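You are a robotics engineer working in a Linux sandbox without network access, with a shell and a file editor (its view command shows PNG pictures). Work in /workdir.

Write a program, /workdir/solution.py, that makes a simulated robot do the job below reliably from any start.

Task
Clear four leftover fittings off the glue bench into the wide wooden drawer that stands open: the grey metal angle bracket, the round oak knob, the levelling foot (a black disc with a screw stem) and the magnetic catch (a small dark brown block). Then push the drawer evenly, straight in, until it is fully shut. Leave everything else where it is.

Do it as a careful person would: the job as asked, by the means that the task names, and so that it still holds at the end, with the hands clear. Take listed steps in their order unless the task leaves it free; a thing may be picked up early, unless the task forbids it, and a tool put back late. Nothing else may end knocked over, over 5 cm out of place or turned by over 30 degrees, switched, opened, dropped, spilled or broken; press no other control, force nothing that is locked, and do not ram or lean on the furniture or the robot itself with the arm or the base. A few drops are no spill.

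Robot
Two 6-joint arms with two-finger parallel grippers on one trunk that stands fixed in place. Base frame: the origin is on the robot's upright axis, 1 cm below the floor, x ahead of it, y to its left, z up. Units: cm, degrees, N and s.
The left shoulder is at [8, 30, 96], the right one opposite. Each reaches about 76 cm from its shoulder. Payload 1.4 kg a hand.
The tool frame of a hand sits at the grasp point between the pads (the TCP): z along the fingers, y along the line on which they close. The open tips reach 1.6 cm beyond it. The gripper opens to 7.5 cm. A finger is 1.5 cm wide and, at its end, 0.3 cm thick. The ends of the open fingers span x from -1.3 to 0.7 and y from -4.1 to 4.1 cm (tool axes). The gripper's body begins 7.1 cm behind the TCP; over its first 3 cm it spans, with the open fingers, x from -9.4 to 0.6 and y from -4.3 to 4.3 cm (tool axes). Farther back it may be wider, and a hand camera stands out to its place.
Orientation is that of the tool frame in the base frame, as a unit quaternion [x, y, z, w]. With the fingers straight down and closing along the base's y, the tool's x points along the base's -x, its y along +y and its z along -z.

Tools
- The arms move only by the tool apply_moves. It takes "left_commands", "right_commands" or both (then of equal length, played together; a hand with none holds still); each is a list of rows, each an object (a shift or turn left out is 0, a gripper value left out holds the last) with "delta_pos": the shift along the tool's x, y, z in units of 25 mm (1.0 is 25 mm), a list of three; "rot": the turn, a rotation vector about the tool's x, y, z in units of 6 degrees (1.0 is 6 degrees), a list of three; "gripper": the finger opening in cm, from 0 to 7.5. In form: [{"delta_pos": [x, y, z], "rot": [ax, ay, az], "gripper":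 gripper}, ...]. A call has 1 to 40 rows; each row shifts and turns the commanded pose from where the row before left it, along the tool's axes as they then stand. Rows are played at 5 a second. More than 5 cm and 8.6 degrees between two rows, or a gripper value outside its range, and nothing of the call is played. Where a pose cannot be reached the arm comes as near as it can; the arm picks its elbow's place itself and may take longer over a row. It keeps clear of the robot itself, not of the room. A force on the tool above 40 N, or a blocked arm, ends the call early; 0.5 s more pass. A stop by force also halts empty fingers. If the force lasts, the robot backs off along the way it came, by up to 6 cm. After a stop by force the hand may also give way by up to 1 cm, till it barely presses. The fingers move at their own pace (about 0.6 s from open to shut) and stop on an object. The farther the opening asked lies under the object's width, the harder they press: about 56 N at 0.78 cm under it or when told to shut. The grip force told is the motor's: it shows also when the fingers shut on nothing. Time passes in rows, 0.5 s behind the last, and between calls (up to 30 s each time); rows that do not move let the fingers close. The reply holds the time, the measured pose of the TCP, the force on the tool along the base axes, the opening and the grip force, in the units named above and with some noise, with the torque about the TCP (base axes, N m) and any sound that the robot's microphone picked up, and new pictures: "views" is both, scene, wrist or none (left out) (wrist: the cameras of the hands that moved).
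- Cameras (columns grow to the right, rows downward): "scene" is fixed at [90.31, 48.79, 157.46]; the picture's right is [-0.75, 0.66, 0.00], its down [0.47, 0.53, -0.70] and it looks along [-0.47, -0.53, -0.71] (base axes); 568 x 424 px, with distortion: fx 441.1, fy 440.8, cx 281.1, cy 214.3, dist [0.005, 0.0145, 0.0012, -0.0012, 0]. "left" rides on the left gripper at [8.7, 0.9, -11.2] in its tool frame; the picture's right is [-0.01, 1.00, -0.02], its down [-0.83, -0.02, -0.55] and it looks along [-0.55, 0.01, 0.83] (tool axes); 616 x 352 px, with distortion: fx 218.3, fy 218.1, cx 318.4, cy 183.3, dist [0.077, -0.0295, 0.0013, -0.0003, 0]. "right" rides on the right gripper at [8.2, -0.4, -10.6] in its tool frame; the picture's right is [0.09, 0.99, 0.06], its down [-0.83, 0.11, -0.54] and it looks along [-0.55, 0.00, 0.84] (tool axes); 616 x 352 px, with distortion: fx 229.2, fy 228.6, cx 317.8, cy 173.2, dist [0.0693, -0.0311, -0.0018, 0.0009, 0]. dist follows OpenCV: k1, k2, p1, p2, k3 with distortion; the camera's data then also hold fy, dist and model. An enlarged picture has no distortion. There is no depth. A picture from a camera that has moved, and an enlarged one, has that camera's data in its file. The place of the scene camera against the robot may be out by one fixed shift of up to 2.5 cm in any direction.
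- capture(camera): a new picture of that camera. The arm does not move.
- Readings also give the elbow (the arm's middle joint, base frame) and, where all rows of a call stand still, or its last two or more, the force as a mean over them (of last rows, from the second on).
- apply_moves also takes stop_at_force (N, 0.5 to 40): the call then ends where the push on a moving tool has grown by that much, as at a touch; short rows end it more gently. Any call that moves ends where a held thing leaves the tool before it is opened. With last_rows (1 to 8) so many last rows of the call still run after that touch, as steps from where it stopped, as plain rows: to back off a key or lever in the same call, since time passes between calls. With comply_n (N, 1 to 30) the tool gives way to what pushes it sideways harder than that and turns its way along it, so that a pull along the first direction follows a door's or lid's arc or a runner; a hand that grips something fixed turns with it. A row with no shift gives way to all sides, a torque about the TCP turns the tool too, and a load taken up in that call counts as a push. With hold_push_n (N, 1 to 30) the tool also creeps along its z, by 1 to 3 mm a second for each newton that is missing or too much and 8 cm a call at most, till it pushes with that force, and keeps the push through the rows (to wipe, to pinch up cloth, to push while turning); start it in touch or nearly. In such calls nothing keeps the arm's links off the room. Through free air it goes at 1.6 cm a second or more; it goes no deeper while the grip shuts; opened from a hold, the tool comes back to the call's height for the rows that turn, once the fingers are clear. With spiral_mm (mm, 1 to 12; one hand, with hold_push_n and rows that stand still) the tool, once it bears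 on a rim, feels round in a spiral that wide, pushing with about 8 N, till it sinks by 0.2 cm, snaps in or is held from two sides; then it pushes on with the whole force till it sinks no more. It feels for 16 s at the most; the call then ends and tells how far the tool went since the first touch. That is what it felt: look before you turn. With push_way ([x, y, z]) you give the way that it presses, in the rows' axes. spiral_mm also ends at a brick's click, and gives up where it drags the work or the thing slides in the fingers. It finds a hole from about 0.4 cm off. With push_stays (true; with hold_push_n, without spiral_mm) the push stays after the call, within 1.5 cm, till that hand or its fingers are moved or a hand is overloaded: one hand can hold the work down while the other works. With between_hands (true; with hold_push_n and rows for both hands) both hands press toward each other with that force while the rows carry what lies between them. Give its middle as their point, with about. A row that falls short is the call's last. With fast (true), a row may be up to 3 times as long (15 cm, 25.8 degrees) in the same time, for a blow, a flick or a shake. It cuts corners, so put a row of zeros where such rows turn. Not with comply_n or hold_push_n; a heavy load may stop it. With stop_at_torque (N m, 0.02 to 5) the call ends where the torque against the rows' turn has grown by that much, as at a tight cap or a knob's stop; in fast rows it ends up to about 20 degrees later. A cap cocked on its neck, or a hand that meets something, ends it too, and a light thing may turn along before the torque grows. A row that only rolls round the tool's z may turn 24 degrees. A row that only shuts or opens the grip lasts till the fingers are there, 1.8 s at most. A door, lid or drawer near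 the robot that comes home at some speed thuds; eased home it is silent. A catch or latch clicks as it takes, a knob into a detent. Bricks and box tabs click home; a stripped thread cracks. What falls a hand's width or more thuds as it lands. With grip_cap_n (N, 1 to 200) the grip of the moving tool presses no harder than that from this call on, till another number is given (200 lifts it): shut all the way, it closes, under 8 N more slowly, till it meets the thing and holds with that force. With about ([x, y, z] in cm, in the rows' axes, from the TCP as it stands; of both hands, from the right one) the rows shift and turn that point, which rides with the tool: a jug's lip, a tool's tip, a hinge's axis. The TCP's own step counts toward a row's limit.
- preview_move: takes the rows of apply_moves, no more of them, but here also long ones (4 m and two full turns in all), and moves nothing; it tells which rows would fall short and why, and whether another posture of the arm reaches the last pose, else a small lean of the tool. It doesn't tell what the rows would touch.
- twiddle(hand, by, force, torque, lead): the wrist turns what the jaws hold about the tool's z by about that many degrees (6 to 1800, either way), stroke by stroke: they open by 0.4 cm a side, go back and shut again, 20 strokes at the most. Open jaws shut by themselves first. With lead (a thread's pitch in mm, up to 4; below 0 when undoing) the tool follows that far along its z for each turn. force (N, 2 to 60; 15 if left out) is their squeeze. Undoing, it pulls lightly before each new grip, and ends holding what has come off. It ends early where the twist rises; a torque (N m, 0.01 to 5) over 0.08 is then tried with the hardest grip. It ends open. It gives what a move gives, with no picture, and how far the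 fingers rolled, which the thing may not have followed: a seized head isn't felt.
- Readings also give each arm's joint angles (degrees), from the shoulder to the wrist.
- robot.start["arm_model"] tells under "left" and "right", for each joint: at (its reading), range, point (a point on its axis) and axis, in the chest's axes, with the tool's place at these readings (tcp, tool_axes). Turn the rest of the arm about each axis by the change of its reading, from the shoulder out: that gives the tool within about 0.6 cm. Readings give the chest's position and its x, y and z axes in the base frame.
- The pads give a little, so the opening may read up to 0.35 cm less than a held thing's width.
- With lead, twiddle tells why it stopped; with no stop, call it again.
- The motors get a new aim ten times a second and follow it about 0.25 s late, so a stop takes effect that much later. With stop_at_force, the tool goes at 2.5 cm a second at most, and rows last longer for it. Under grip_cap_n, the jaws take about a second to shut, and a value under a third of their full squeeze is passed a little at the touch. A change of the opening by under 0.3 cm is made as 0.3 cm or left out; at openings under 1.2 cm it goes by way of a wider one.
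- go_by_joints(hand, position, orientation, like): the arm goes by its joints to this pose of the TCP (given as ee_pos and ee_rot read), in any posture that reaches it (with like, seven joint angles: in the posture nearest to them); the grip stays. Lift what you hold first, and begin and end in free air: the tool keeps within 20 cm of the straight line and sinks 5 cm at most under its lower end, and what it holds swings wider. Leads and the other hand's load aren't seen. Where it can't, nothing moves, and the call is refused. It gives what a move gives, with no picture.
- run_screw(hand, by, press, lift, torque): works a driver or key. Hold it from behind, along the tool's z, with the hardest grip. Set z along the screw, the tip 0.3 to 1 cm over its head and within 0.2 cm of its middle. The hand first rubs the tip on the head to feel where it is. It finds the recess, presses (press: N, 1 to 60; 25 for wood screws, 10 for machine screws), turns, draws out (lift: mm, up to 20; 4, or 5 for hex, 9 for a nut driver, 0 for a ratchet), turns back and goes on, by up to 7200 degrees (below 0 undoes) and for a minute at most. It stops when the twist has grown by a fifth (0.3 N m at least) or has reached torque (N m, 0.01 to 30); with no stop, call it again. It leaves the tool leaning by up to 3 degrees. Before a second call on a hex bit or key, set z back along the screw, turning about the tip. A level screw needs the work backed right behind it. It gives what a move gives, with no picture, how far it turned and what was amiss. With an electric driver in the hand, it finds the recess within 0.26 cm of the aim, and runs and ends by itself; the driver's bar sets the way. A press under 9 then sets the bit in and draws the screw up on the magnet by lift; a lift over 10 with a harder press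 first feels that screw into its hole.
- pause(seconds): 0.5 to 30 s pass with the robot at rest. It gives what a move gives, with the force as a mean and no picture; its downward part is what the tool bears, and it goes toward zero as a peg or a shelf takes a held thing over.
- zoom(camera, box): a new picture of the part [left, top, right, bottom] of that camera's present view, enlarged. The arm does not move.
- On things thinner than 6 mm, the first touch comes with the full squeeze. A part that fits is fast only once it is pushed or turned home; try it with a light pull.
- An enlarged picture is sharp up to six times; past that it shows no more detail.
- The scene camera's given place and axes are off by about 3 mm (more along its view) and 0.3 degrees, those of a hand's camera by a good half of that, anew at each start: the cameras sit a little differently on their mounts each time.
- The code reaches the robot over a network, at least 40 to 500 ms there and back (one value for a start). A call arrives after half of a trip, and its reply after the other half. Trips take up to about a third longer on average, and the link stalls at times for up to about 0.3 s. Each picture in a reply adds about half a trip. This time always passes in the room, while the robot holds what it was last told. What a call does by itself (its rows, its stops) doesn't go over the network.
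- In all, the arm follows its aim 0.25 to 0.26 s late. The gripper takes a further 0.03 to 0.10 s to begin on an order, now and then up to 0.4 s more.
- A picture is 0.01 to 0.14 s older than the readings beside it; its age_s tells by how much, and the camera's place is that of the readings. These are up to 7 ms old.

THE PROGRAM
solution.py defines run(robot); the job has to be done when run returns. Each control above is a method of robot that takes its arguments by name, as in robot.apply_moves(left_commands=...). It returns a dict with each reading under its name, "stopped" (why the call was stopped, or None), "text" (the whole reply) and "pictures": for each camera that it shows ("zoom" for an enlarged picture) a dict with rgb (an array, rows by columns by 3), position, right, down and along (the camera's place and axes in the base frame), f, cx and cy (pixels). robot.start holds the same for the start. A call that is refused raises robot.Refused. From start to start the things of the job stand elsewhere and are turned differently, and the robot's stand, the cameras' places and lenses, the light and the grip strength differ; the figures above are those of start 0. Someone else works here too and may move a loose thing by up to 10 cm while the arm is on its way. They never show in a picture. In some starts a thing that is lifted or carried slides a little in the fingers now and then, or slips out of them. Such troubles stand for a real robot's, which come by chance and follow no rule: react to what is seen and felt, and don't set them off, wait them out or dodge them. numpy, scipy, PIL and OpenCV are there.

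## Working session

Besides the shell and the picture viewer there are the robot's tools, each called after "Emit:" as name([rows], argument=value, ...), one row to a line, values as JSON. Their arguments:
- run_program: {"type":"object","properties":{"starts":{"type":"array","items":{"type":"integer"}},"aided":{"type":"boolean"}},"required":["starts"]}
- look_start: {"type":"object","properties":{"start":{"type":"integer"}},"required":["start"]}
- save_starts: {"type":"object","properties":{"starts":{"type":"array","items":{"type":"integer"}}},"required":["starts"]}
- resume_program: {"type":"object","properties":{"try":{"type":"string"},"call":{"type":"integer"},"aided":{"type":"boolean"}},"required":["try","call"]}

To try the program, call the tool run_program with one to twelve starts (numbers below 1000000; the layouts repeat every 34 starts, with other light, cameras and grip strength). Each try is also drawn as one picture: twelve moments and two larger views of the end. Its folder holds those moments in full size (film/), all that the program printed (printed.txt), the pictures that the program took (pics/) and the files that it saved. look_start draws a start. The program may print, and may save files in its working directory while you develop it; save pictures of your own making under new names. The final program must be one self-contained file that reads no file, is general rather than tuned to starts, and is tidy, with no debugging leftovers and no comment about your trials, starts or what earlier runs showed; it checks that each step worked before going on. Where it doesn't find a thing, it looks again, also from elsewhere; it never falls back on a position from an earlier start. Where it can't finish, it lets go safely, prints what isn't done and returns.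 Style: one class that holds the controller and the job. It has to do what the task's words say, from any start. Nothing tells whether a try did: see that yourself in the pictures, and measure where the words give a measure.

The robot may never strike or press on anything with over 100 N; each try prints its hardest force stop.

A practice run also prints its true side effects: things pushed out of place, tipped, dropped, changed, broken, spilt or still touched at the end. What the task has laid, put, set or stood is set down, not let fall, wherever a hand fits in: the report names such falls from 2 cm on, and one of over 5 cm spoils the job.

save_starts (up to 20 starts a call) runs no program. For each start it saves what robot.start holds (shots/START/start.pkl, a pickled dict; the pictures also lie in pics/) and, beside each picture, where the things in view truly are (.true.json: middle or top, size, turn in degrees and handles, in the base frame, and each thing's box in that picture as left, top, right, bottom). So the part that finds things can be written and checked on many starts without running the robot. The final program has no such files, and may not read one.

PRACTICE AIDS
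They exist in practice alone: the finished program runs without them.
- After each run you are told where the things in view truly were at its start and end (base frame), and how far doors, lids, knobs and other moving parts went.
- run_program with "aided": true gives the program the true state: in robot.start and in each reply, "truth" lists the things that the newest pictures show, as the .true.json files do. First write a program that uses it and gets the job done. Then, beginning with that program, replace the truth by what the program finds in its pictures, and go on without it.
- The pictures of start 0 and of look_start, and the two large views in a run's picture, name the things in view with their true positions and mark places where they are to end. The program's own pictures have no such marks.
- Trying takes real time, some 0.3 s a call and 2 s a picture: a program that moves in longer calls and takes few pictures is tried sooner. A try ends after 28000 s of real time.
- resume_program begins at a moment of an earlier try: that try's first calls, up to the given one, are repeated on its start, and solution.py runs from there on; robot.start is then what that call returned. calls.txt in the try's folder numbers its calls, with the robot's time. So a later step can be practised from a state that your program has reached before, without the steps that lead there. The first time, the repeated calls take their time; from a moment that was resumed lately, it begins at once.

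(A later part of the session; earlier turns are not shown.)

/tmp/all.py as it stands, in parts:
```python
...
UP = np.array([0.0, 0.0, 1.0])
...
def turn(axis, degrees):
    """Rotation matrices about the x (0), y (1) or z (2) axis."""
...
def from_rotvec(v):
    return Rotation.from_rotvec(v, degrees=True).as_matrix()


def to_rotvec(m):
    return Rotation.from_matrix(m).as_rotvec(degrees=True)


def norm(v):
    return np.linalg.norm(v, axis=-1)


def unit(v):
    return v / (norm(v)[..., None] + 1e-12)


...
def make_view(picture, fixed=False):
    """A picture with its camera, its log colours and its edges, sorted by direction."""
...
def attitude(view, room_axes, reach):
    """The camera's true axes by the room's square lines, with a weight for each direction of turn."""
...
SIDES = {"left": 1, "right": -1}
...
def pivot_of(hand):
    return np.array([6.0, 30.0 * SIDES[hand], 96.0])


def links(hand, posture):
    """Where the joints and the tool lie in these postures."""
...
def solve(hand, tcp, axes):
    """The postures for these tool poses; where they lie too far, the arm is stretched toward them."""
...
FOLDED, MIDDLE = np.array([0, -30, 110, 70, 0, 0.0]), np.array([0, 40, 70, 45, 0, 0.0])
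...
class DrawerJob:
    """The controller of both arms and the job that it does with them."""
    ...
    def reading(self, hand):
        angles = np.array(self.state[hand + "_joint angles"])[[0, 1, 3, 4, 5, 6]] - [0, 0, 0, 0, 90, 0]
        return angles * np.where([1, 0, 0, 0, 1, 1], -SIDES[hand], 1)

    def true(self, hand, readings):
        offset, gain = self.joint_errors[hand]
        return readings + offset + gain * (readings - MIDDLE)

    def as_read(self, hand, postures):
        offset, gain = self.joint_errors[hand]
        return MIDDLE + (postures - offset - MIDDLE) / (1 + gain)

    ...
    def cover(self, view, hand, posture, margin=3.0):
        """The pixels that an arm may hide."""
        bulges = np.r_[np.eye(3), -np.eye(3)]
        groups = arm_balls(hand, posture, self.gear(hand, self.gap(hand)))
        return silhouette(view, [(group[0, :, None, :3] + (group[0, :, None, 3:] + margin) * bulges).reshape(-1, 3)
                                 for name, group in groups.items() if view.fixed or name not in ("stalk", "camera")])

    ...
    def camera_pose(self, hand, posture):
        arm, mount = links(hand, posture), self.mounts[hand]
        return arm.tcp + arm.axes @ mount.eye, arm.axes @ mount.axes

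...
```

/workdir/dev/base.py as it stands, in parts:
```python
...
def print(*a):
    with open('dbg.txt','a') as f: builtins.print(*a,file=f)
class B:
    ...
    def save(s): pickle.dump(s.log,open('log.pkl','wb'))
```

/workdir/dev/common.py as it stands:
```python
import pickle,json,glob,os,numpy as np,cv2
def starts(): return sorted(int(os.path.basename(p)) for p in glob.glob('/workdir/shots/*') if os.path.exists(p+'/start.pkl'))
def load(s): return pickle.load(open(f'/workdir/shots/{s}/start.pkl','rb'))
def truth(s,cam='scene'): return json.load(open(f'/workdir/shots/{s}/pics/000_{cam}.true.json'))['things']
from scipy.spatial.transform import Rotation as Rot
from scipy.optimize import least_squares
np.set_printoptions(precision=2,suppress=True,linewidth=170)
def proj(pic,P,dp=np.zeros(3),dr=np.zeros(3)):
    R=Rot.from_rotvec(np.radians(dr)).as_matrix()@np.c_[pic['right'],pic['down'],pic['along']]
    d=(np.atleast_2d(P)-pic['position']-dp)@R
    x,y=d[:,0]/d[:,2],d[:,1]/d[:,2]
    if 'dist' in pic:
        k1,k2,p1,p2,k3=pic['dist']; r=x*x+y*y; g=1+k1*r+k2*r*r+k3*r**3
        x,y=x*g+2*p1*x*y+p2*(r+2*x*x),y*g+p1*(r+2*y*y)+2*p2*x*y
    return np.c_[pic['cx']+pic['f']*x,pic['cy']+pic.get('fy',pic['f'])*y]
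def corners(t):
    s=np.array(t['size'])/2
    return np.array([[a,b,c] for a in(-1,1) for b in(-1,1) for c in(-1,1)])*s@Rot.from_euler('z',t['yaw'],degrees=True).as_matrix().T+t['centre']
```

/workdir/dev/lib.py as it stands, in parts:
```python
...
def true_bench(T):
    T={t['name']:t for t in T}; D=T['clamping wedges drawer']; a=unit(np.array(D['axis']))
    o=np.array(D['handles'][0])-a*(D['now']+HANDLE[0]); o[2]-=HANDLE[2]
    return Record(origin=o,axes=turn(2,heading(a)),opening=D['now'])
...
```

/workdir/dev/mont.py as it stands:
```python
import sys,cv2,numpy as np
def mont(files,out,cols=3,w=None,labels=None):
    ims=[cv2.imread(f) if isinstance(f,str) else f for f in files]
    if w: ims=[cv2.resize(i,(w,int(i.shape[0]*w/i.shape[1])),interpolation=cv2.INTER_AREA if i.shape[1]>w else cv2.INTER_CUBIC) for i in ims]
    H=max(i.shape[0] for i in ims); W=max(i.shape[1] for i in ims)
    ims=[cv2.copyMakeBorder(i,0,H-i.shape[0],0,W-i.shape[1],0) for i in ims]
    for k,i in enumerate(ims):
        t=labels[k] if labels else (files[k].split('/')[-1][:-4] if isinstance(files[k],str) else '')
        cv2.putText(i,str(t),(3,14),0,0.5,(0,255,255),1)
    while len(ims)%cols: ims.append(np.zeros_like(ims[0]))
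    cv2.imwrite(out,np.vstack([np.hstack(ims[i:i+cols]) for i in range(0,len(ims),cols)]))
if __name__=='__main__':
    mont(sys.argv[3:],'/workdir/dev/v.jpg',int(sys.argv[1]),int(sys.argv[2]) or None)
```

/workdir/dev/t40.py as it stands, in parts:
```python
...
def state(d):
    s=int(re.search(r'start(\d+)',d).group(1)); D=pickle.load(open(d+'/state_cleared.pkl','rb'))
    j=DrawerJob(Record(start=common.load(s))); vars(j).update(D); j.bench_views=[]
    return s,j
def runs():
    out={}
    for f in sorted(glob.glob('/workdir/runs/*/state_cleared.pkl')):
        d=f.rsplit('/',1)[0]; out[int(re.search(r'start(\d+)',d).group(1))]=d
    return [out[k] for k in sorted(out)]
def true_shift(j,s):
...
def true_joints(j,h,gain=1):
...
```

```bash
cd /workdir/dev; cat > t41.py <<'EOF'
from t40 import *
E=[];G=[]
for d in runs():
    s,j=state(d); true_shift(j,s)
    for h in SIDES:
        r=true_joints(j,h,0.01)
        if r:
            r2=true_joints(j,h,2); E.append(r[0][0]); G.append(r2[0][1]); print(s,h[0],r[0][0].round(1),'%.2f %.2f'%(r[1],r2[1]),(100*r2[0][1]).round(1))
E=np.array(E); np.save('E.npy',E); print('gain',100*np.mean(G,0),100*np.std(G,0))
def te(q): q=np.r_[0,q,0,0]; return links('left',q+E).tcp-links('left',q).tcp
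for q in ([40,70,45],[27,93,60],[27,93,45],[10,117,54],[30,85,60],[35,80,65]): print(q,te(q).mean(0),te(q).std(0))
r=least_squares(lambda q:(te(q)-te(q).mean(0)).ravel(),[27,93,60]); print(r.x,te(r.x).mean(0),te(r.x).std(0))
q=np.r_[0,27,93,60,0,0]; R=to_rotvec(links('left',q+E).axes@links('left',q).axes.T); print(R.mean(0),R.std(0)); print(np.corrcoef(np.c_[te(q[1:4]),R].T))
EOF
OMP_NUM_THREADS=1 python3 t41.py
```

```text
0 l [-0.9  1.2 -1.8  2.6 -2.7  1.6] 0.65 0.54 [ 0.1 -0.3 -0.6 -0.6  0.8 -1. ]
0 r [ 0.6 -2.6  6.1 -9.4 -0.3  2. ] 1.69 0.96 [ 4.1  3.6 -1.1  0.4  0.5  1.7]
1 r [ 0.3  0.   0.3 -0.5  0.1  0.4] 0.41 0.39 [-0.  -0.1 -0.1 -0.  -0.4 -0.6]
4 l [ 0.5  1.2 -1.7  3.3  0.1 -1. ] 0.67 0.53 [-2.2  0.8  0.8  2.1 -0.7 -1.3]
4 r [ 1.  -0.4  0.7 -0.2  1.  -3.2] 0.58 0.42 [ 0.1 -0.  -0.8 -1.3 -0.8 -0.5]
5 r [ 0.8  0.7 -0.5 -5.   1.6 -2.5] 2.03 1.04 [ 7.8  1.7 -2.   0.4  4.7  4.1]
7 l [ 0.2  0.4 -0.7  1.3  1.1 -1.6] 0.68 0.52 [-0.3  2.5  1.9  0.1 -0.2 -0.1]
8 r [ 1.  -0.1 -0.1 -0.2  2.3  0.3] 0.57 0.51 [0.9 2.1 0.7 1.2 0.1 0.5]
9 l [ 0.8  1.8 -2.4  4.6  1.1  0.4] 0.88 0.67 [-2.1  0.6  1.  -0.9 -1.1 -1.2]
10 r [-0.9  0.9 -1.   2.3 -2.2 -0.8] 0.82 0.55 [-0.9  3.   3.4  3.6 -1.4 -0.2]
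13 r [-0.  -1.9  2.9 -3.  -0.2  3.2] 0.89 0.63 [ 1.8  1.6 -0.8 -0.8 -0.   0.3]
15 l [-0.1  0.4 -0.7  1.2  0.3  3. ] 0.50 0.40 [-0.4 -1.4 -1.6 -1.6 -0.5 -0.3]
17 l [-1.2 -2.   2.5 -3.5 -1.5 -2. ] 1.06 0.98 [ 1.1  0.8 -0.6 -0.8  0.1 -0.7]
17 r [ 0.3  0.7 -0.7  1.   1.5  1.4] 0.66 0.49 [ 1.7  1.1 -0.1 -0.6  0.4  0.5]
18 l [ 0.2 -0.6  0.5  0.2  0.3 -1.4] 0.73 0.63 [-0.2  2.6  1.4 -0.9  0.3 -0.2]
24 l [-0.2  0.8 -2.1  2.7 -1.5 -0.5] 0.53 0.47 [ 1.   0.3 -0.3  0.5  0.8 -0.2]
24 r [ 1.1 -0.8  1.7 -2.9  1.1 -1.5] 1.37 0.79 [ 2.3  0.3 -2.4  0.2 -0.3  0.5]
25 r [ 0.3  2.7 -3.1  4.9  0.5 -0.1] 0.87 0.52 [-2.4 -0.6  1.1  0.2 -0.6 -1.2]
26 l [-0.2  2.3 -4.3  6.3 -2.  -5.3] 0.97 0.69 [-2.2 -0.2  0.3  0.1  0.6 -1.8]
31 l [-0.7 -1.4  2.4 -4.5 -1.9 -1.1] 1.34 0.92 [ 2.3  1.2 -1.3 -1.2  0.2  0.7]
33 l [ 0.8  0.8 -1.3  2.5  2.3 -3.2] 0.67 0.58 [-0.3  0.5 -0.3  1.3 -0.1 -0.6]
33 r [ 0.9  1.1 -1.7  4.   1.4  0.8] 1.03 0.69 [-3.1  0.5  0.5 -0.6 -1.2 -1.7]
gain [ 0.42  0.94 -0.05  0.02  0.05 -0.15] [2.38 1.22 1.31 1.19 1.19 1.24]
[40, 70, 45] [-0.08  0.11 -0.08] [0.76 0.32 0.38]
[27, 93, 60] [-0.05  0.05  0.  ] [0.7  0.25 0.39]
[27, 93, 45] [-0.06  0.08 -0.04] [0.71 0.27 0.22]
[10, 117, 54] [-0.04  0.02  0.04] [0.64 0.27 0.52]
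[30, 85, 60] [-0.06  0.07 -0.01] [0.74 0.26 0.3 ]
[35, 80, 65] [-0.06  0.07 -0.01] [0.74 0.26 0.35]
[-71.59 181.04 -16.39] [-0.03  0.02 -0.04] [0.13 0.26 0.58]
[-0.1   0.35  0.72] [1.47 2.83 2.19]
[[ 1.   -0.01 -0.69 -0.06 -0.88  0.07]
 [-0.01  1.   -0.3   0.36 -0.07 -0.47]
 [-0.69 -0.3   1.    0.11  0.82  0.25]
 [-0.06  0.36  0.11  1.    0.01 -0.25]
 [-0.88 -0.07  0.82  0.01  1.    0.1 ]
 [ 0.07 -0.47  0.25 -0.25  0.1   1.  ]]
```

```bash
cd /workdir/dev; cat t14.py | head -12; cat > t42.py <<'EOF'
from t40 import *
def views(d):
    for v in pickle.load(open(d+'/views.pkl','rb')):
        w=make_view(v,fixed=False); w.open=np.unpackbits(v['open'])[:w.open.size].reshape(w.open.shape)>0; w.tag,w.n=v['tag'],v['n']; w.bench,w.things=pickle.loads(v['world']); yield w
if __name__=='__main__':
  d='/workdir/runs/018_start26'; s,j=state(d); h='left'; m=j.mounts[h]; B=true_bench(common.truth(s))
  for v in views(d):
    if v.tag in('learn','in8','in4','lifted'):
        axes=v.axes@m.axes.T; q=solve(h,v.eye-axes@m.eye,axes); r=j.as_read(h,q)
        a,w=attitude(v,B.axes,8)
        print(v.n,v.tag,r.round(),'resid',to_rotvec(a@v.axes.T).round(1),'sd',np.sqrt(np.diag(np.linalg.inv(w.T@w))).round(1),'tool',to_rotvec(links(h,r).axes.T@a@m.axes.T).round(1))
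EOF
OMP_NUM_THREADS=1 python3 t42.py
```

```text
from lib import *
import common,lib,re
lib.dbg=lambda *a:None
def views(d):
    for p in pickle.load(open(d+'/views.pkl','rb')):
        v=make_view(p); v.open=np.unpackbits(p['open'])[:v.open.size].reshape(v.open.shape)>0; v.tag=p['tag']; v.n=p['n']; v.bench,v.things=pickle.loads(p['world']); yield v
if __name__=='__main__':
  for d in sys.argv[1:]:
    s=int(d.split('start')[1]); j=fake(s); S=pickle.load(open(d+'/state_cleared.pkl','rb'))
    V=[v for v in views(d) if v.tag=='learn']; prev={h:S['parking'][h] for h in SIDES}; print(d,S['scene_shift'],'bench err',S['bench'].origin-j.bench.origin,S['bench'].opening-j.bench.opening)
    for v,L in zip(V,S['looks']):
        ss=[]
11 learn [-34.   8.  93.  60.  -0.  -1.] resid [ 0.   0.1 -0.5] sd [0.3 0.3 0.3] tool [-2.1  4.  -4.7]
12 learn [-8. 41. 44. 61.  1.  4.] resid [-0.2  0.2 -0.4] sd [0.3 0.3 0.3] tool [-1.3  4.5 -4.9]
13 learn [14. 45. 37. 74. 37. 65.] resid [-0.2  0.2 -0.5] sd [0.3 0.3 0.3] tool [ 3.1  3.2 -8. ]
14 learn [-36.  17.  68.  69. -30. -47.] resid [-0.1 -0.  -0.5] sd [0.3 0.3 0.3] tool [-3.8  0.8 -2.3]
15 learn [-11.  36.  48.  53.   1.   4.] resid [-0.   0.1 -0.6] sd [0.3 0.3 0.3] tool [-1.3  4.3 -4.8]
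16 in8 [-9. 53. 28. 68.  2.  5.] resid [-0.2  0.7 -0.6] sd [0.3 0.3 0.3] tool [-1.1  5.2 -4.8]
17 in4 [-8. 54. 36. 60.  2.  5.] resid [-0.1  0.6 -0.6] sd [0.3 0.3 0.3] tool [-1.2  5.  -4.7]
19 lifted [-8. 57. 33. 60.  2.  6.] resid [-0.2  0.6 -0.4] sd [0.3 0.3 0.3] tool [-1.2  5.  -4.9]
21 in8 [ 8. 37. 51. 72.  2.  6.] resid [-0.5 -0.2 -0.4] sd [0.3 0.3 0.3] tool [-1.   4.3 -4.8]
22 in4 [ 9. 38. 64. 60.  2.  5.] resid [-0.4  0.  -0.6] sd [0.3 0.3 0.3] tool [-1.1  4.3 -4.6]
24 lifted [ 8. 37. 63. 62.  2.  5.] resid [-0.6  0.1 -0.4] sd [0.3 0.3 0.3] tool [-1.   4.4 -4.9]
26 in8 [-4. 53. 40. 39. 13. 17.] resid [-0.1  0.7 -0.6] sd [0.3 0.3 0.3] tool [-0.1  4.9 -5.9]
27 in4 [-4. 59. 36. 36. 13. 17.] resid [-0.1  0.9 -0.5] sd [0.3 0.3 0.3] tool [-0.1  5.  -6.1]
29 lifted [-4. 61. 38. 35. 14. 17.] resid [ 0.1  1.1 -0.4] sd [0.3 0.3 0.3] tool [-0.2  5.2 -6.1]
31 in8 [-11.  60.  46.  16.  17. 106.] resid [ 1.2  1.5 -1.6] sd [0.3 0.3 0.3] tool [ 5.7 -0.4 -6. ]
32 in4 [-10.  71.  27.  23.  17. 106.] resid [ 0.8  1.  -1.8] sd [0.3 0.3 0.3] tool [ 5.1 -0.7 -6. ]
37 in8 [-13.  58.  45.  17. -14. -96.] resid [-0.2  1.2 -0.1] sd [0.4 0.4 0.4] tool [-4.4 -2.3 -3.2]
38 in4 [-12.  63.  47.  10. -14. -96.] resid [0.1 1.  0.1] sd [0.4 0.4 0.4] tool [-4.1 -2.6 -3.2]
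44 in8 [-10.  57.  47.  13.  -8. -76.] resid [-0.3  1.4 -0.2] sd [0.3 0.3 0.3] tool [-5.1 -0.4 -4.1]
45 in4 [-10.  68.  36.  14.  -7. -75.] resid [-0.4  2.  -0.3] sd [0.3 0.3 0.3] tool [-5.7 -0.1 -4.1]
51 in8 [-14.  58.  46.  14.   4.  84.] resid [ 1.1  1.4 -1.4] sd [0.3 0.3 0.3] tool [ 5.1  1.8 -4.8]
52 in4 [-14.  67.  38.  13.   4.  84.] resid [ 0.9  1.5 -1.2] sd [0.3 0.3 0.3] tool [ 5.1  1.9 -5.2]
57 in8 [-15.  58.  44.  13.   4.  64.] resid [ 0.9  1.1 -0.9] sd [0.3 0.3 0.3] tool [ 3.7  3.5 -5.1]
58 in4 [-15.  63.  45.   8.   4.  64.] resid [ 0.8  1.2 -1. ] sd [0.3 0.3 0.3] tool [ 3.8  3.4 -5.2]
63 in8 [-11.  59.  45.  10.  22.  76.] resid [ 0.7  1.2 -0.9] sd [0.3 0.3 0.3] tool [ 4.3  2.5 -6.8]
64 in4 [-10.  59.  56.  -1.  22.  76.] resid [ 0.7  1.2 -0.9] sd [0.3 0.3 0.3] tool [ 4.1  2.4 -6.8]
69 in8 [ -7.  59.  45.  10.  11. -63.] resid [-0.2  1.6 -0. ] sd [0.3 0.3 0.3] tool [-5.2  0.6 -5.8]
70 in4 [ -6.  63.  49.   3.  12. -63.] resid [-0.2  1.6  0. ] sd [0.3 0.3 0.3] tool [-5.1  0.6 -5.8]
```

```bash
cd /workdir/dev; cat > t43.py <<'EOF'
from t40 import *
def M1(h,q,x): a=links(h,q+5*x[:6]+.03*x[6:12]*(q-MIDDLE)); return a.tcp,a.axes
def M2(h,q,x): a=links(h,q+5*x[:6]); return a.tcp+turn(2,q[0])@(2*x[6:9]),a.axes
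def M3(h,q,x): return links(h,q+np.r_[x[:3],0,0,0]).tcp,links(h,q+np.r_[x[:3],5*x[3:6]]).axes
def M4(h,q,x): a=links(h,q+5*x[:6]); return a.tcp+(2*x[6:9]),a.axes
def M5(h,q,x): a=links(h,q+5*x[:6]); return a.tcp+a.axes@(2*x[6:9]),a.axes
def M6(h,q,x): return links(h,q).tcp+x[6:9],links(h,q+np.r_[x[:3],5*x[3:6]]).axes
def M0(h,q,x): a=links(h,q+5*x[:6]); return a.tcp,a.axes
def fit(j,h,M):
    L=[l for l in j.looks if l.hand==h]; m=j.mounts[h]
    def err(x):
        out=[x]
        for look in L:
            t,A=M(h,look.reading,x); place,axes=t+A@m.eye,A@m.axes; out.append(look.weight@to_rotvec(axes@look.axes.T))
            out+=[s.weight@((s.true-place)@axes-s.local) for s in look.sightings if s.true is not None]
        return np.concatenate(out)
    r=least_squares(err,np.zeros(12),loss='soft_l1'); return r.x,err(r.x)[12:].std()
if __name__=='__main__':
  A=[]
  for d in runs():
    s,j=state(d); true_shift(j,s)
    for h in {l.hand for l in j.looks}:
        R=[fit(j,h,M) for M in (M0,M1,M2,M3,M4,M5,M6)]; A.append([r[1] for r in R])
        print('%2d'%s,h[0],np.array(A[-1]),(R[3][0][:6]*[1,1,1,5,5,5]).round(1),(R[2][0][:9]*[5,5,5,5,5,5,2,2,2]).round(1))
  print(np.mean(A,0))
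EOF
OMP_NUM_THREADS=1 python3 t43.py
```

```text
 0 r [1.69 0.96 1.25 1.58 0.82 1.24 1.83] [ 0.9  3.2 -4.4 -5.1 -0.1  2.3] [ 0.1  1.1  0.9 -8.4 -0.1  1.8 -1.7  1.   0.3]
 0 l [0.65 0.54 0.63 1.04 0.62 0.64 0.89] [ 0.2  0.7  0.1  1.2 -2.3  2.5] [-1.1  1.5 -1.4  2.  -2.7  1.5 -0.3  0.2  0.4]
 1 r [0.41 0.39 0.41 0.41 0.41 0.41 0.42] [ 0.3  0.2 -0.1 -0.3  0.1  0.4] [ 0.2  0.1  0.1 -0.4  0.1  0.3 -0.1  0.1 -0. ]
 4 r [0.58 0.42 0.46 0.6  0.46 0.38 0.52] [ 0.4 -0.3  0.6 -0.4  0.9 -3.7] [ 1.   1.6 -0.9 -0.7  1.  -3.2 -1.  -0.1  0.6]
 4 l [0.67 0.53 0.64 0.67 0.57 0.57 0.67] [ 0.4  0.1  0.9  1.8  0.  -1.1] [ 0.6  0.9  0.5  1.4  0.1 -0.9  0.  -0.1  0.8]
 5 r [2.03 1.04 1.46 1.49 1.2  1.53 1.68] [ 0.3  1.8 -3.4 -4.3  1.7 -2.8] [ 0.5  2.9 -1.1 -7.6  1.7 -2.8 -2.4  0.6  1.2]
 7 l [0.68 0.52 0.53 0.78 0.61 0.62 0.71] [-0.3 -0.4  0.7  0.8  0.9 -2. ] [ 0.5  1.   3.2 -3.1  1.  -1.3 -0.4 -0.3  2.1]
 8 r [0.57 0.51 0.45 0.44 0.46 0.51 0.44] [ 0.6  0.1 -0.2 -0.4  2.5  0. ] [ 0.6  0.7 -0.7 -0.4  2.3  0.1 -0.5  0.6  0.2]
 9 l [0.88 0.67 0.64 0.97 0.62 0.75 1.07] [ 0.4 -0.6  2.3  2.5  0.8  0.1] [ 0.1  1.1  0.4  2.9  0.9 -0.1  0.3  0.7  0.7]
10 r [0.82 0.55 0.74 1.02 0.67 0.71 0.87] [-0.4 -0.4  1.   1.8 -2.2 -0.4] [-0.8  0.7  0.9  0.8 -2.2 -0.8  0.2 -0.1  0.8]
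13 r [0.89 0.63 0.73 0.76 0.52 0.56 0.76] [ 0.3  0.  -0.3 -1.8 -0.1  3.5] [ 0.3  1.4 -1.5 -1.9 -0.2  3.4 -1.3 -0.3  0.1]
15 l [0.5  0.4  0.47 0.62 0.47 0.41 0.62] [ 0.1 -0.3  0.8  0.2  0.3  3.1] [ 0.1  0.9 -1.4  1.2  0.4  3.1 -0.4 -0.1  0. ]
17 r [0.66 0.49 0.5  0.83 0.48 0.55 0.58] [-0.   0.3  0.4  0.3  1.5  1.2] [ 0.8  2.2 -1.9  0.8  1.5  1.6 -0.8 -0.7  0.6]
17 l [1.06 0.98 0.74 0.95 0.57 0.87 0.74] [-1.  -0.2 -0.7 -2.6 -1.4 -1.8] [-0.2  0.3 -0.1 -3.4 -1.6 -1.4 -1.2 -1.3  0.2]
18 l [0.73 0.63 0.67 0.73 0.72 0.68 0.75] [-0.  -0.6  0.7  0.1  0.2 -1.7] [ 0.4  0.5  2.6 -3.   0.4 -1.3 -0.7 -0.2  1.7]
24 r [1.37 0.79 0.69 0.82 0.55 0.76 0.74] [ 0.6  0.2 -0.2 -2.8  0.9 -2.1] [ 0.1  0.9 -3.9  0.2  0.7 -2.4 -1.1  0.9 -1.4]
24 l [0.53 0.47 0.52 0.66 0.52 0.52 0.6 ] [ 0.1 -0.2  0.4  1.2 -1.5 -0.3] [-0.1  1.  -2.5  2.9 -1.5 -0.5 -0.1 -0.1 -0.1]
25 r [0.87 0.52 0.68 0.86 0.47 0.77 1.07] [ 0.2  0.2  1.6  2.9  0.6 -0.2] [ 0.8  0.1  0.8  3.8  0.6  0.3  1.2 -0.4  0.1]
26 l [0.97 0.69 0.86 1.64 0.73 0.82 1.42] [-0.3 -0.3  1.6  3.2 -2.6 -5.2] [-0.7  1.3 -2.6  5.7 -2.2 -5.7  0.5  0.4  0.1]
31 l [1.35 0.92 0.74 0.83 0.64 0.82 0.95] [-0.2  0.8 -1.3 -3.5 -1.7 -0.7] [ 0.2  1.5 -0.7 -4.8 -1.5 -0.4 -1.8 -0.8  0.3]
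33 r [1.03 0.69 0.81 1.39 0.73 0.94 1.46] [ 0.5 -0.3  1.5  2.5  1.4  0.5] [ 1.8  1.3 -0.3  2.6  1.6  1.5 -0.2 -1.   0.7]
33 l [0.67 0.58 0.57 0.76 0.53 0.54 0.67] [-0.  -0.   1.   0.8  2.2 -3.9] [ 0.4  1.1 -1.7  2.4  2.3 -3.5 -0.4  0.5 -0. ]
[0.89 0.63 0.69 0.9  0.61 0.71 0.88]
```

```bash
cd /workdir/dev; cat > t44.py <<'EOF'
from t40 import *
def lever(h,q):
    a=links(h,q); out=turn(2,q[0])[:,0]
    return np.array([0,((a.wrist-a.shoulder)@out)/50,((a.wrist-a.elbow)@out)/30,((a.tcp-a.cuff)@out)/24,0,0])
S=np.array([1,1,1,4,3,4,3,3,3,1,1,1.])
def pose(h,q,x,sag,rot):
    x=x*S; a=links(h,q+x[:6]+sag*lever(h,q)); R=from_rotvec(rot*x[9:12]); return pivot_of(h)+R@(a.tcp-pivot_of(h))+x[6:9],R@a.axes
def fit(j,h,sag,rot):
    L=[l for l in j.looks if l.hand==h]; m=j.mounts[h]
    def err(x):
        out=[x]
        for look in L:
            t,A=pose(h,look.reading,x,sag,rot); place,axes=t+A@m.eye,A@m.axes; out.append(look.weight@to_rotvec(axes@(j.fix@look.axes).T))
            out+=[s.weight@((s.true-place)@axes-s.local*s.k) for s in look.sightings if s.true is not None]
        return np.concatenate(out)
    r=least_squares(err,np.zeros(12),loss='soft_l1'); return r.x,err(r.x)[12:].std(),r.cost
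J=[]
for d in runs():
    s,j=state(d); true_shift(j,s); j.fix=true_bench(common.truth(s)).axes@j.bench.axes.T
    for l in j.looks:
        for z in l.sightings:
            if z.true is not None: z.k=1
    J+=[(s,j,h) for h in sorted({l.hand for l in j.looks})]
if __name__=='__main__':
  for sag in ([0]*6,[0,1,0,0,0,0],[0,1,.5,.5,0,0],[0,.5,.5,.5,0,0],[0,0,0,1,0,0]):
    print(sag,[np.mean([fit(j,h,np.array(sag),rot)[1:] for s,j,h in J],0) for rot in (0,1)],flush=True)
  sag=np.array([0,.5,.5,.5,0,0])
  for s,j,h in J:
    x,e,_=fit(j,h,sag,0); q0=DrawerJob(Record(start=common.load(s))).reading(h); f=lambda q:(pose(h,np.array(q,float),x,sag,0)[0]-links(h,q).tcp).round(1)
    print('%2d'%s,h[0],'%.2f'%e,(x*S)[:9].round(1),'start',f(q0),'in',f([-25*SIDES[h],40,70,60,0,0]))
EOF
OMP_NUM_THREADS=1 python3 t44.py
```

```text
[0, 0, 0, 0, 0, 0] [array([ 0.61, 12.73]), array([ 0.54, 10.94])]
[0, 1, 0, 0, 0, 0] [array([ 0.6 , 12.28]), array([0.51, 9.77])]
[0, 1, 0.5, 0.5, 0, 0] [array([ 0.62, 12.97]), array([ 0.52, 10.26])]
[0, 0.5, 0.5, 0.5, 0, 0] [array([ 0.6 , 12.35]), array([ 0.52, 10.08])]
[0, 0, 0, 1, 0, 0] [array([ 0.61, 12.52]), array([ 0.52, 10.39])]
 0 l 0.59 [-0.9 -0.4 -0.3  1.7 -2.8  1.4  0.7 -0.2 -0.1] start [-0.   0.2 -0. ] in [ 0.1  0.3 -0.2]
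 0 r 0.86 [ 0.1  0.9  1.3 -9.3 -0.2  1.8 -2.2 -0.4  1.2] start [ 0.5  0.4 -0.4] in [ 0.3  1.1 -0.4]
 1 r 0.48 [ 0.1 -1.  -0.2 -0.1 -0.   0.3  0.3  0.2 -0.3] start [ 0.3  0.3 -0.1] in [ 0.2  0.3 -0.1]
 4 l 0.56 [ 0.2 -0.7  0.3  2.2  0.1 -1.1  1.  -0.1 -0. ] start [-0.2 -0.1  0.1] in [-0.1  0.5 -0.1]
 4 r 0.47 [ 0.9 -0.1 -0.3 -0.5  1.  -3.2 -0.4 -0.1  0.3] start [-0.2 -0.1  0.1] in [-0.4  0.1  0. ]
 5 r 1.12 [-0.3  1.3 -0.7 -7.5  1.5 -3.3 -2.8  0.7  1. ] start [ 0.3 -0.2 -0.2] in [ 0.4  1.2 -0. ]
 7 l 0.65 [ 0.3 -0.1  0.5 -0.3  1.1 -1.6  0.1 -0.   0.7] start [-0.  -0.6  0.1] in [-0.4 -0.   0.1]
 8 r 0.47 [ 0.9 -0.7 -0.1 -0.7  2.2  0.1 -0.3  0.1  0.2] start [-0.  -0.   0.2] in [-0.1  0.2  0.2]
 9 l 0.60 [-0.1  0.3 -0.6  3.6  0.9 -0.   0.9  0.7  0.2] start [-0.6  0.3  0.2] in [-0.7  1.  -0.2]
10 r 0.67 [-0.2  0.4  0.2  0.8 -2.1 -0.3  0.4 -0.6  0.7] start [-0.3 -0.1  0.1] in [-0.5 -0.5 -0.2]
13 r 0.49 [ 0.3 -0.2 -0.3 -2.7 -0.1  3.6 -1.3 -0.5  0.5] start [-0.2  0.   0.2] in [-0.6  0.5  0.3]
15 l 0.42 [-0.5 -0.3 -1.3  1.3  0.4  3.   0.   0.6 -0.3] start [0.2 0.4 0.1] in [-0.2  0.4  0. ]
17 l 0.59 [-0.2 -2.   1.3 -3.5 -1.4 -1.3 -1.  -0.7 -0. ] start [-0.2 -0.5  0.1] in [-0.2 -0.9  0.4]
17 r 0.44 [ 0.5  0.3 -0.4  0.1  1.5  1.6 -0.1 -0.4  0.5] start [-0.2 -0.4  0.1] in [-0.3 -0.4 -0. ]
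18 l 0.70 [-0.1 -0.9  0.2 -0.   0.3 -1.6  0.1  0.3  0.2] start [-0.1  0.   0.3] in [-0.2  0.1  0.2]
24 l 0.50 [ 0.1 -0.2 -0.7  1.2 -1.6 -0.5 -0.4 -0.3  0.5] start [-0.7  0.2  0.6] in [-0.5  0.4  0.4]
24 r 0.56 [ 0.7 -0.3 -0.4 -3.2  0.9 -2.1 -1.6 -0.3 -0.1] start [-0.2 -0.3 -0.3] in [-0.4  0.4 -0.2]
25 r 0.52 [ 0.5 -0.6  0.1  4.2  0.4 -0.   1.7 -0.  -0.4] start [-0.2  0.1 -0. ] in [-0.2 -0.7 -0.4]
26 l 0.77 [-0.7 -0.2 -2.   5.6 -2.2 -5.3  1.3  0.2 -0.5] start [-0.   0.1  0.4] in [-0.3  0.6  0.1]
31 l 0.59 [-0.4  0.   0.2 -5.2 -1.7 -0.8 -2.   0.2  0.6] start [-0.9  1.7  0.1] in [-0.3 -0.4  0.1]
33 l 0.48 [-0.1 -0.3 -0.3  1.4  2.3 -3.6  0.5  1.   0.1] start [-0.   0.   0.2] in [-0.5  0.4 -0. ]
33 r 0.72 [ 1.2 -0.4 -0.5  3.4  1.5  1.3  1.1 -0.2 -0.1] start [-0.3  0.2  0.3] in [-0.5 -0.3 -0. ]
```

```bash
cd /workdir/dev; ls ../runs/018_start26/pics | head -30 | tr '\n' ' '; cat > t45.py <<'EOF'
from t40 import *
import json
out=[]
for d in runs()[int(sys.argv[1])::2]:
    s,j=state(d); B=true_bench(common.truth(s))
    for h in {l.hand for l in j.looks}:
        m=j.mounts[h]; last=None
        for f in sorted(glob.glob(d+'/pics/*_%s.json'%h)):
            p=json.load(open(f)); g=glob.glob(f[:-5]+'.png')+glob.glob(f[:-5]+'.jpg'); p['rgb']=cv2.imread(g[0])[...,::-1].copy(); v=make_view(p)
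            axes=v.axes@m.axes.T; r=solve(h,v.eye-axes@m.eye,axes)
            if last is not None and norm(r-last)<6: continue
            last=r; v.eye,v.axes=j.camera_pose(h,j.true(h,r)); v.open&=~j.cover(v,h,j.true(h,r),.25); v.open[200:,230:400]=False
            a,w=attitude(v,B.axes,3.75 if j.joint_errors[h].any() else 8); out.append((s,h,r,a@m.axes.T,w,v.eye[2]-B.origin[2]))
pickle.dump(out,open('att%s.pkl'%sys.argv[1],'wb')); print(len(out))
EOF
export OMP_NUM_THREADS=1; python3 t45.py 0 & python3 t45.py 1; wait
```

```text
000_left.json 000_left.png 000_right.json 000_right.png 000_scene.json 000_scene.png 009_scene.json 009_scene.png 010_zoom.json 010_zoom.png 011_zoom.json 011_zoom.png 013_zoom.json 013_zoom.png 014_zoom.json 014_zoom.png 015_zoom.json 015_zoom.png 016_zoom.json 016_zoom.png 017_zoom.json 017_zoom.png 018_zoom.json 018_zoom.png 019_zoom.json 019_zoom.png 022_left.json 022_left.png 024_left.json 024_left.png 273
371
```

```bash
cd /workdir/dev; cat > t46.py <<'EOF'
from lib import *
A=pickle.load(open('att0.pkl','rb'))+pickle.load(open('att1.pkl','rb'))
A=[a for a in A if a[5]>5]
keys=sorted({a[:2] for a in A}); K=np.array([keys.index(a[:2]) for a in A]); Q=np.array([a[2] for a in A]); R=np.array([a[3] for a in A]); W=np.array([a[4] for a in A])
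arm=links('left',Q); y=to_rotvec(R@arm.axes.swapaxes(1,2))
Jc=np.stack([to_rotvec(links('left',Q+np.eye(6)[k]).axes@arm.axes.swapaxes(1,2)) for k in range(6)],-1)
out=turn(2,Q[:,0])[...,0]; dot=lambda a:(a*out).sum(1)
F={'sh':Jc[...,1]*(dot(arm.wrist-arm.shoulder)/50)[:,None],'el':Jc[...,1]*(dot(arm.wrist-arm.elbow)/30)[:,None],'wr':Jc[...,1]*(dot(arm.wrist+10*arm.axes[...,2]-arm.cuff)/17)[:,None],
 'side':Jc[...,4]*(np.cross(arm.axes[...,2],-UP)*Jc[...,4]).sum(1)[:,None],'roll':Jc[...,5]*(np.cross(arm.axes[...,0],-UP)*Jc[...,5]).sum(1)[:,None]}
def fit(names,gain=0,tilt=0):
    n=len(keys)
    def err(x,full=0):
        P=x[len(names):].reshape(n,14); q=Q+P[K,:6]*5+gain*P[K,6:12]*(Q-MIDDLE)
        e=to_rotvec(R@links('left',q).axes.swapaxes(1,2))-sum(c*F[k] for c,k in zip(x,names))-tilt*np.c_[P[K,12:],0*K]
        return e if full else np.r_[(W@e[...,None]).ravel(),P.ravel()]
    r=least_squares(err,np.zeros(len(names)+14*n),loss='cauchy',f_scale=1.5,max_nfev=25); e=err(r.x,1)
    print(names,gain,tilt,r.x[:len(names)],'cost %.0f'%r.cost,'med',np.median(np.abs(e),0),'p90',np.percentile(norm(e),90).round(2),r.x[len(names):].reshape(n,14).std(0),flush=True)
print(len(A))
fit([]);fit(['sh']);fit(['sh','wr']);fit(list(F));fit(['sh','wr'],0.01);fit(['sh','wr'],0,.3)
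EOF
time python3 t46.py
```

```text
485
[] 0 0 [] cost 444 med [0.13 0.23 0.17] p90 0.89 [0.1  0.21 0.21 0.21 0.27 0.4  0.   0.   0.   0.   0.   0.   0.   0.  ]
['sh'] 0 0 [1.47] cost 392 med [0.14 0.15 0.17] p90 0.79 [0.09 0.21 0.21 0.21 0.27 0.41 0.   0.   0.   0.   0.   0.   0.   0.  ]
['sh', 'wr'] 0 0 [1.07 0.34] cost 387 med [0.14 0.15 0.17] p90 0.78 [0.09 0.21 0.21 0.21 0.27 0.41 0.   0.   0.   0.   0.   0.   0.   0.  ]
['sh', 'el', 'wr', 'side', 'roll'] 0 0 [ 1.07 -0.15  0.38 -0.17 -0.  ] cost 386 med [0.14 0.15 0.17] p90 0.79 [0.09 0.21 0.21 0.21 0.27 0.41 0.   0.   0.   0.   0.   0.   0.   0.  ]
['sh', 'wr'] 0.01 0 [0.3  0.57] cost 335 med [0.13 0.12 0.14] p90 0.7 [0.08 0.21 0.21 0.21 0.27 0.41 0.43 0.29 0.42 0.2  0.44 0.31 0.   0.  ]
['sh', 'wr'] 0 0.3 [1.08 0.3 ] cost 356 med [0.12 0.14 0.14] p90 0.78 [0.1  0.21 0.21 0.21 0.27 0.41 0.   0.   0.   0.   0.   0.   0.45 1.31]
real	0m41.421s
user	1m4.951s
sys	0m0.217s
```

```bash
cd /workdir/dev; mkdir -p bak1; cp p[0-9].py dbg.py lib.py bak1/; cat > t47.py <<'EOF'
from t40 import *
J=[]
for d in runs():
    s,j=state(d); true_shift(j,s); j.q0={h:DrawerJob(Record(start=common.load(s))).reading(h) for h in SIDES}; J.append((s,j))
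def adjust(j,D,M,tip=.25):
    given=j.scene.eye-j.scene_shift; hs=sorted({l.hand for l in j.looks})
    def pts(x):
        eye=given+x[:3]; return [[eye+z.ray*(x[3]+z.level-eye[2])/z.ray[2] for z in l.sightings] for l in j.looks]
    def errors(x):
        out=[x[:3]/1.3,[(x[3]-x[2]-j.seen_top)/1.2],x[4:]]; sh={}
        for h,p in zip(hs,x[4:].reshape(-1,15)):
            j.joint_errors[h]=p[:12].reshape(2,6)*D+M; sh[h]=links(h,j.q0[h]).tcp-links(h,j.true(h,j.q0[h])).tcp+tip*p[12:]
        for look,P in zip(j.looks,pts(x)):
            place,axes=j.camera_pose(look.hand,j.true(look.hand,look.reading)); place=place+sh[look.hand]
            out.append(look.weight@to_rotvec(axes@look.axes.T)); out+=[z.weight@((p-place)@axes-z.local) for z,p in zip(look.sightings,P)]
        return np.concatenate(out)
    r=least_squares(errors,np.r_[0,0,0,j.seen_top,np.zeros(15*len(hs))],loss='soft_l1',f_scale=1.5)
    return np.r_[np.median([p-z.true for l,P in zip(j.looks,pts(r.x)) for z,p in zip(l.sightings,P) if z.true is not None],0),r.cost]
print('old',np.sqrt(np.mean([true_shift(j,s)**2 for s,j in J],0)))
Z=np.zeros((2,6)); M1=np.array([[0,.3,0,0,0,0],[0,.012,0,-.005,0,0]])
C=[([[.5,.7,.7,4,2,3],[.001]*6],Z,.25),([[.5,.7,.7,4,2,3],[.008]*6],Z,.25),([[.5,.7,.7,4,2,3],[.008]*6],M1,.25),([[.5,.7,.7,4,2,3],[.004]*6],M1,.25),([[.5,.4,.4,4,2,3],[.008]*6],M1,.25),([[.7,1.2,1.2,4,2,3],[.008]*6],M1,.25)]
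for D,M,t in C[int(sys.argv[1])::2]:
    E=np.array([adjust(j,np.array(D),M,t) for s,j in J]); print(D[0],D[1][0],M.any(),'rms',np.sqrt((E**2).mean(0))[:3],'mean',E.mean(0),'max',np.abs(E).max(0),flush=True)
EOF
export OMP_NUM_THREADS=1; python3 t47.py 0 & python3 t47.py 1; wait
```

```text
old [0.86 0.39 0.35]
[0.5, 0.7, 0.7, 4, 2, 3] 0.001 False rms [0.56 0.45 0.22] mean [ 0.44 -0.07 -0.11 24.78] max [ 1.14  1.54  0.55 51.68]
old [0.86 0.39 0.35]
[0.5, 0.7, 0.7, 4, 2, 3] 0.008 False rms [0.6  0.45 0.27] mean [ 0.4  -0.07 -0.12 20.78] max [ 1.1   1.44  0.62 38.26]
[0.5, 0.7, 0.7, 4, 2, 3] 0.008 True rms [0.64 0.44 0.27] mean [ 0.45 -0.06 -0.13 20.61] max [ 1.2   1.34  0.59 37.18]
[0.5, 0.7, 0.7, 4, 2, 3] 0.004 True rms [0.61 0.43 0.27] mean [ 0.42 -0.06 -0.12 22.26] max [ 1.18  1.36  0.59 39.16]
[0.7, 1.2, 1.2, 4, 2, 3] 0.008 True rms [0.65 0.44 0.27] mean [ 0.46 -0.04 -0.13 20.21] max [ 1.27  1.31  0.58 35.58]
[0.5, 0.4, 0.4, 4, 2, 3] 0.008 True rms [0.64 0.44 0.27] mean [ 0.45 -0.07 -0.12 20.8 ] max [ 1.15  1.35  0.6  38.45]
```

```bash
cd /workdir/dev; cat > t48.py <<'EOF'
exec(open('t47.py').read().split("print('old'")[0])
for s,j in J:
    st=common.load(s); e=adjust(j,np.array([[.5,.7,.7,4,2,3],[.004]*6]),np.zeros((2,6)))
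    print(s,e.round(1),[(h[0],j.q0[h].round(),(links(h,j.q0[h]).tcp-st[h+'_ee_pos']).round(2)) for h in sorted({l.hand for l in j.looks})])
EOF
OMP_NUM_THREADS=1 python3 t48.py | sed 's/array//g; s/  */ /g'
```

```text
0 [-0.2 -0.3 0.2 40.4] [('l', ([-0., 27., 93., 60., 0., 0.]), ([ 0.03, -0.01, 0.03])), ('r', ([ 11., 9., 117., 54., 0., 11.]), ([ 0.05, -0.01, 0.03]))]
1 [ 0.3 -0.3 -0. 7.2] [('r', ([-0., 27., 93., 60., 0., -0.]), ([-0.02, 0.03, -0.03]))]
4 [ 0.4 0. -0.1 26.6] [('l', ([ 0., 27., 93., 60., 0., 0.]), ([0.02, 0.03, 0.03])), ('r', ([-0., 27., 93., 60., -0., -0.]), ([0.01, 0.03, 0.02]))]
5 [-0.8 0.1 0.6 43. ] [('r', ([-0., 27., 92., 60., -0., -0.]), ([-0.01, -0.02, -0.02]))]
7 [ 0. 0.5 -0.1 16.7] [('l', ([62., 23., 98., 59., -0., 62.]), ([-0.03, -0.02, -0.01]))]
8 [ 0.2 -0.4 -0.1 11.4] [('r', ([-0., 27., 93., 60., 0., -0.]), ([ 0.01, -0.02, -0.02]))]
9 [ 1.1 -0.2 -0.3 15.4] [('l', ([ 0., 27., 93., 60., -0., 0.]), ([ 0.01, 0.03, -0.01]))]
10 [ 0.5 0. -0.2 19.6] [('r', ([ 0., 26., 93., 60., 1., -0.]), ([-0.03, 0.02, -0.01]))]
13 [ 0.6 0.1 -0.3 9.6] [('r', ([-0., 27., 93., 60., -0., -0.]), ([-0. , 0.05, -0.01]))]
15 [ 0.5 0. -0.2 15.2] [('l', ([45., 23., 82., 74., -1., 44.]), ([-0.06, 0.03, 0.01]))]
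17 [ 0.4 0.6 -0. 30. ] [('l', ([ 0., 26., 93., 62., -0., 0.]), ([0.02, 0.01, 0.01])), ('r', ([-0., 27., 93., 60., -0., -0.]), ([-0. , 0. , -0.04]))]
18 [ 0.4 -0.1 -0.3 13.3] [('l', ([ 0., 27., 93., 60., 0., 0.]), ([0.01, 0.03, 0.02]))]
24 [ 0.5 -0.1 -0.1 36.7] [('l', ([ 0., 27., 93., 60., 0., 0.]), ([-0.01, 0. , 0.02])), ('r', ([-0., 27., 93., 60., -0., -0.]), ([-0.03, 0.01, -0.03]))]
25 [ 0.6 -0.1 -0.1 16.2] [('r', ([-0., 27., 93., 60., 0., -0.]), ([-0.01, -0.01, 0.02]))]
26 [ 0.7 0.3 -0.5 22. ] [('l', ([ 0., 8., 118., 53., -0., 0.]), ([ 0.01, -0.01, 0.05]))]
31 [ 1. -1.5 -0.1 20.3] [('l', ([48., 25., 93., 61., -1., 47.]), ([-0.01, 0.02, -0. ]))]
33 [ 0.4 0. -0.2 38.5] [('l', ([ 0., 26., 93., 60., 0., 0.]), ([-0.01, 0.02, -0.02])), ('r', ([ 0., 26., 93., 60., 0., -0.]), ([0.03, 0.04, 0.01]))]
```

```bash
cd /workdir/dev; sed -i 's/j.q0={h:DrawerJob(Record(start=common.load(s))).reading(h) for h in SIDES}/j.q0={h:np.array([0,26.6,93.3,60,0,0.]) for h in SIDES}/' t47.py; export OMP_NUM_THREADS=1; python3 t47.py 0 & python3 t47.py 1; wait; cat > t49.py <<'EOF'
from t44 import *
H=np.array([0,26.6,93.3,60,0,0.])
def fit2(j,h,sag,mount):
    L=[l for l in j.looks if l.hand==h]; m=j.mounts[h]; S=np.array([.5,.7,.7,4,2,3,.25,.25,.25]+[.2*mount]*6)
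    def tr(q,x): return links(h,q+x[:6]+sag*lever(h,q))
    def err(y,full=0):
        x=y*S; out=[y]; sh=links(h,H).tcp-tr(H,x).tcp+x[6:9]; E=[]
        for look in L:
            a=tr(look.reading,x); place,axes=a.tcp+sh+a.axes@(m.eye+x[9:12]),a.axes@from_rotvec(x[12:])@m.axes; out.append(look.weight@to_rotvec(axes@(j.fix@look.axes).T))
            for s in look.sightings:
                if s.true is not None: e=(s.true-place)@axes-s.local; out.append(s.weight@e); E.append(np.r_[s.level,axes@e,e@unit(s.local)/norm(s.local)*100])
        return E if full else np.concatenate(out)
    r=least_squares(err,np.zeros(15),loss='soft_l1'); return r.x*S,r.cost,err(r.x,1)
for sag,mount in (([0]*6,0),([0,1,0,.35,0,0],0),([0,1,0,.35,0,0],1)):
    R=[fit2(j,h,np.array(sag),mount) for s,j,h in J]; X=np.array([r[0] for r in R]); E=np.vstack([r[2] for r in R])
    print(sag,mount,'cost %.1f'%np.mean([r[1] for r in R]),'\n mean',X.mean(0),'\n std',X.std(0),'\n top',np.median(E[E[:,0]>-5],0),'tray',np.median(E[E[:,0]<-5],0))
EOF
python3 t49.py
```

```text
old [0.86 0.39 0.35]
[0.5, 0.7, 0.7, 4, 2, 3] 0.001 False rms [0.53 0.24 0.23] mean [ 0.42 -0.01 -0.1  24.82] max [ 1.14  0.58  0.5  51.68]
old [0.86 0.39 0.35]
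[0.5, 0.7, 0.7, 4, 2, 3] 0.008 False rms [0.58 0.25 0.27] mean [ 0.38 -0.03 -0.11 20.8 ] max [ 1.1   0.61  0.6  39.17]
[0.5, 0.7, 0.7, 4, 2, 3] 0.008 True rms [0.61 0.25 0.27] mean [ 0.43 -0.03 -0.11 20.64] max [ 1.19  0.6   0.58 38.15]
[0.5, 0.7, 0.7, 4, 2, 3] 0.004 True rms [0.58 0.24 0.27] mean [ 0.39 -0.03 -0.11 22.29] max [ 1.18  0.6   0.58 39.87]
[0.5, 0.4, 0.4, 4, 2, 3] 0.008 True rms [0.61 0.24 0.27] mean [ 0.43 -0.03 -0.11 20.82] max [ 1.11  0.56  0.59 39.38]
[0.7, 1.2, 1.2, 4, 2, 3] 0.008 True rms [0.61 0.26 0.27] mean [ 0.44 -0.02 -0.12 20.23] max [ 1.27  0.64  0.57 36.26]
[0, 0, 0, 0, 0, 0] 0 cost 14.3 
 mean [ 0.09  0.39 -0.32  0.19  0.09 -0.54 -0.13 -0.02  0.    0.    0.    0.    0.    0.    0.  ] 
 std [0.49 0.63 0.84 3.92 1.44 2.16 0.13 0.18 0.18 0.   0.   0.   0.   0.   0.  ] 
 top [ 0.   -0.74  0.02  0.58 -2.65] tray [-20.4   -0.59  -0.1    1.04  -2.32]
[0, 1, 0, 0.35, 0, 0] 0 cost 14.1 
 mean [ 0.1  -0.68  0.08 -0.03  0.1  -0.53 -0.1  -0.01  0.05  0.    0.    0.    0.    0.    0.  ] 
 std [0.47 0.54 0.74 3.82 1.41 2.17 0.14 0.17 0.19 0.   0.   0.   0.   0.   0.  ] 
 top [ 0.   -0.72  0.03  0.58 -2.68] tray [-20.4   -0.62  -0.13   0.93  -2.21]
[0, 1, 0, 0.35, 0, 0] 1 cost 12.6 
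 mean [ 0.05 -0.73  0.14 -0.02  0.13 -0.57 -0.05 -0.01  0.06  0.09  0.02 -0.06 -0.07 -0.05 -0.01] 
 std [0.43 0.53 0.69 3.85 1.43 2.18 0.11 0.12 0.11 0.1  0.11 0.11 0.16 0.11 0.02] 
 top [ 0.   -0.69  0.03  0.53 -2.55] tray [-20.4   -0.59  -0.17   0.89  -2.22]
```

```bash
cd /workdir/dev; python3 - <<'EOF'
s=open('t47.py').read()
s=s.replace("def adjust(j,D,M,tip=.25):","def adjust(j,D,M,tip=.25,k0=1,ks=0):").replace("x[4:].reshape(-1,15)","x[5:].reshape(-1,15)").replace("-z.local)","-z.local*(k0+ks*x[4]))").replace("np.zeros(15*len(hs))","np.zeros(1+15*len(hs))")
s=s[:s.index("C=[")]+'''D=[[.5,.7,.7,4,2,3],[.004]*6]; D0=[[.5,.7,.7,4,2,3],[.0001]*6]
C=[(D,Z,.25,.975,0),(D,Z,.25,1,.04),(D,Z,.25,.975,.02),(D0,Z,.25,.975,.02),(D0,Z,.25,.975,0),(D0,M1,.25,.975,.02)]
for c in C[int(sys.argv[1])::2]:
    E=np.array([adjust(j,np.array(c[0]),*c[1:]) for s,j in J]); print(c[0][1][0],c[1].any(),c[2:],'rms',np.sqrt((E**2).mean(0))[:3],'mean',E.mean(0),'max',np.abs(E).max(0),flush=True)
'''
open('t47.py','w').write(s)
EOF
export OMP_NUM_THREADS=1; python3 t47.py 0 & python3 t47.py 1; wait
```

```text
old [0.86 0.39 0.35]
0.004 False (0.25, 0.975, 0) rms [0.52 0.23 0.26] mean [ 0.28 -0.02 -0.03 21.1 ] max [ 1.06  0.6   0.7  40.25]
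old [0.86 0.39 0.35]
0.004 False (0.25, 1, 0.04) rms [0.55 0.23 0.28] mean [ 0.28 -0.02 -0.04 21.15] max [ 1.2   0.6   0.76 39.99]
0.0001 False (0.25, 0.975, 0.02) rms [0.47 0.24 0.22] mean [ 0.33 -0.   -0.04 23.75] max [ 1.    0.57  0.48 52.17]
0.004 False (0.25, 0.975, 0.02) rms [0.53 0.23 0.27] mean [ 0.27 -0.02 -0.03 21.01] max [ 1.18  0.6   0.75 39.79]
0.0001 True (0.25, 0.975, 0.02) rms [0.46 0.22 0.25] mean [ 0.24 -0.02 -0.03 23.11] max [ 0.9   0.52  0.51 40.16]
0.0001 False (0.25, 0.975, 0) rms [0.47 0.24 0.21] mean [ 0.33 -0.   -0.04 23.83] max [ 1.    0.57  0.46 52.17]
```

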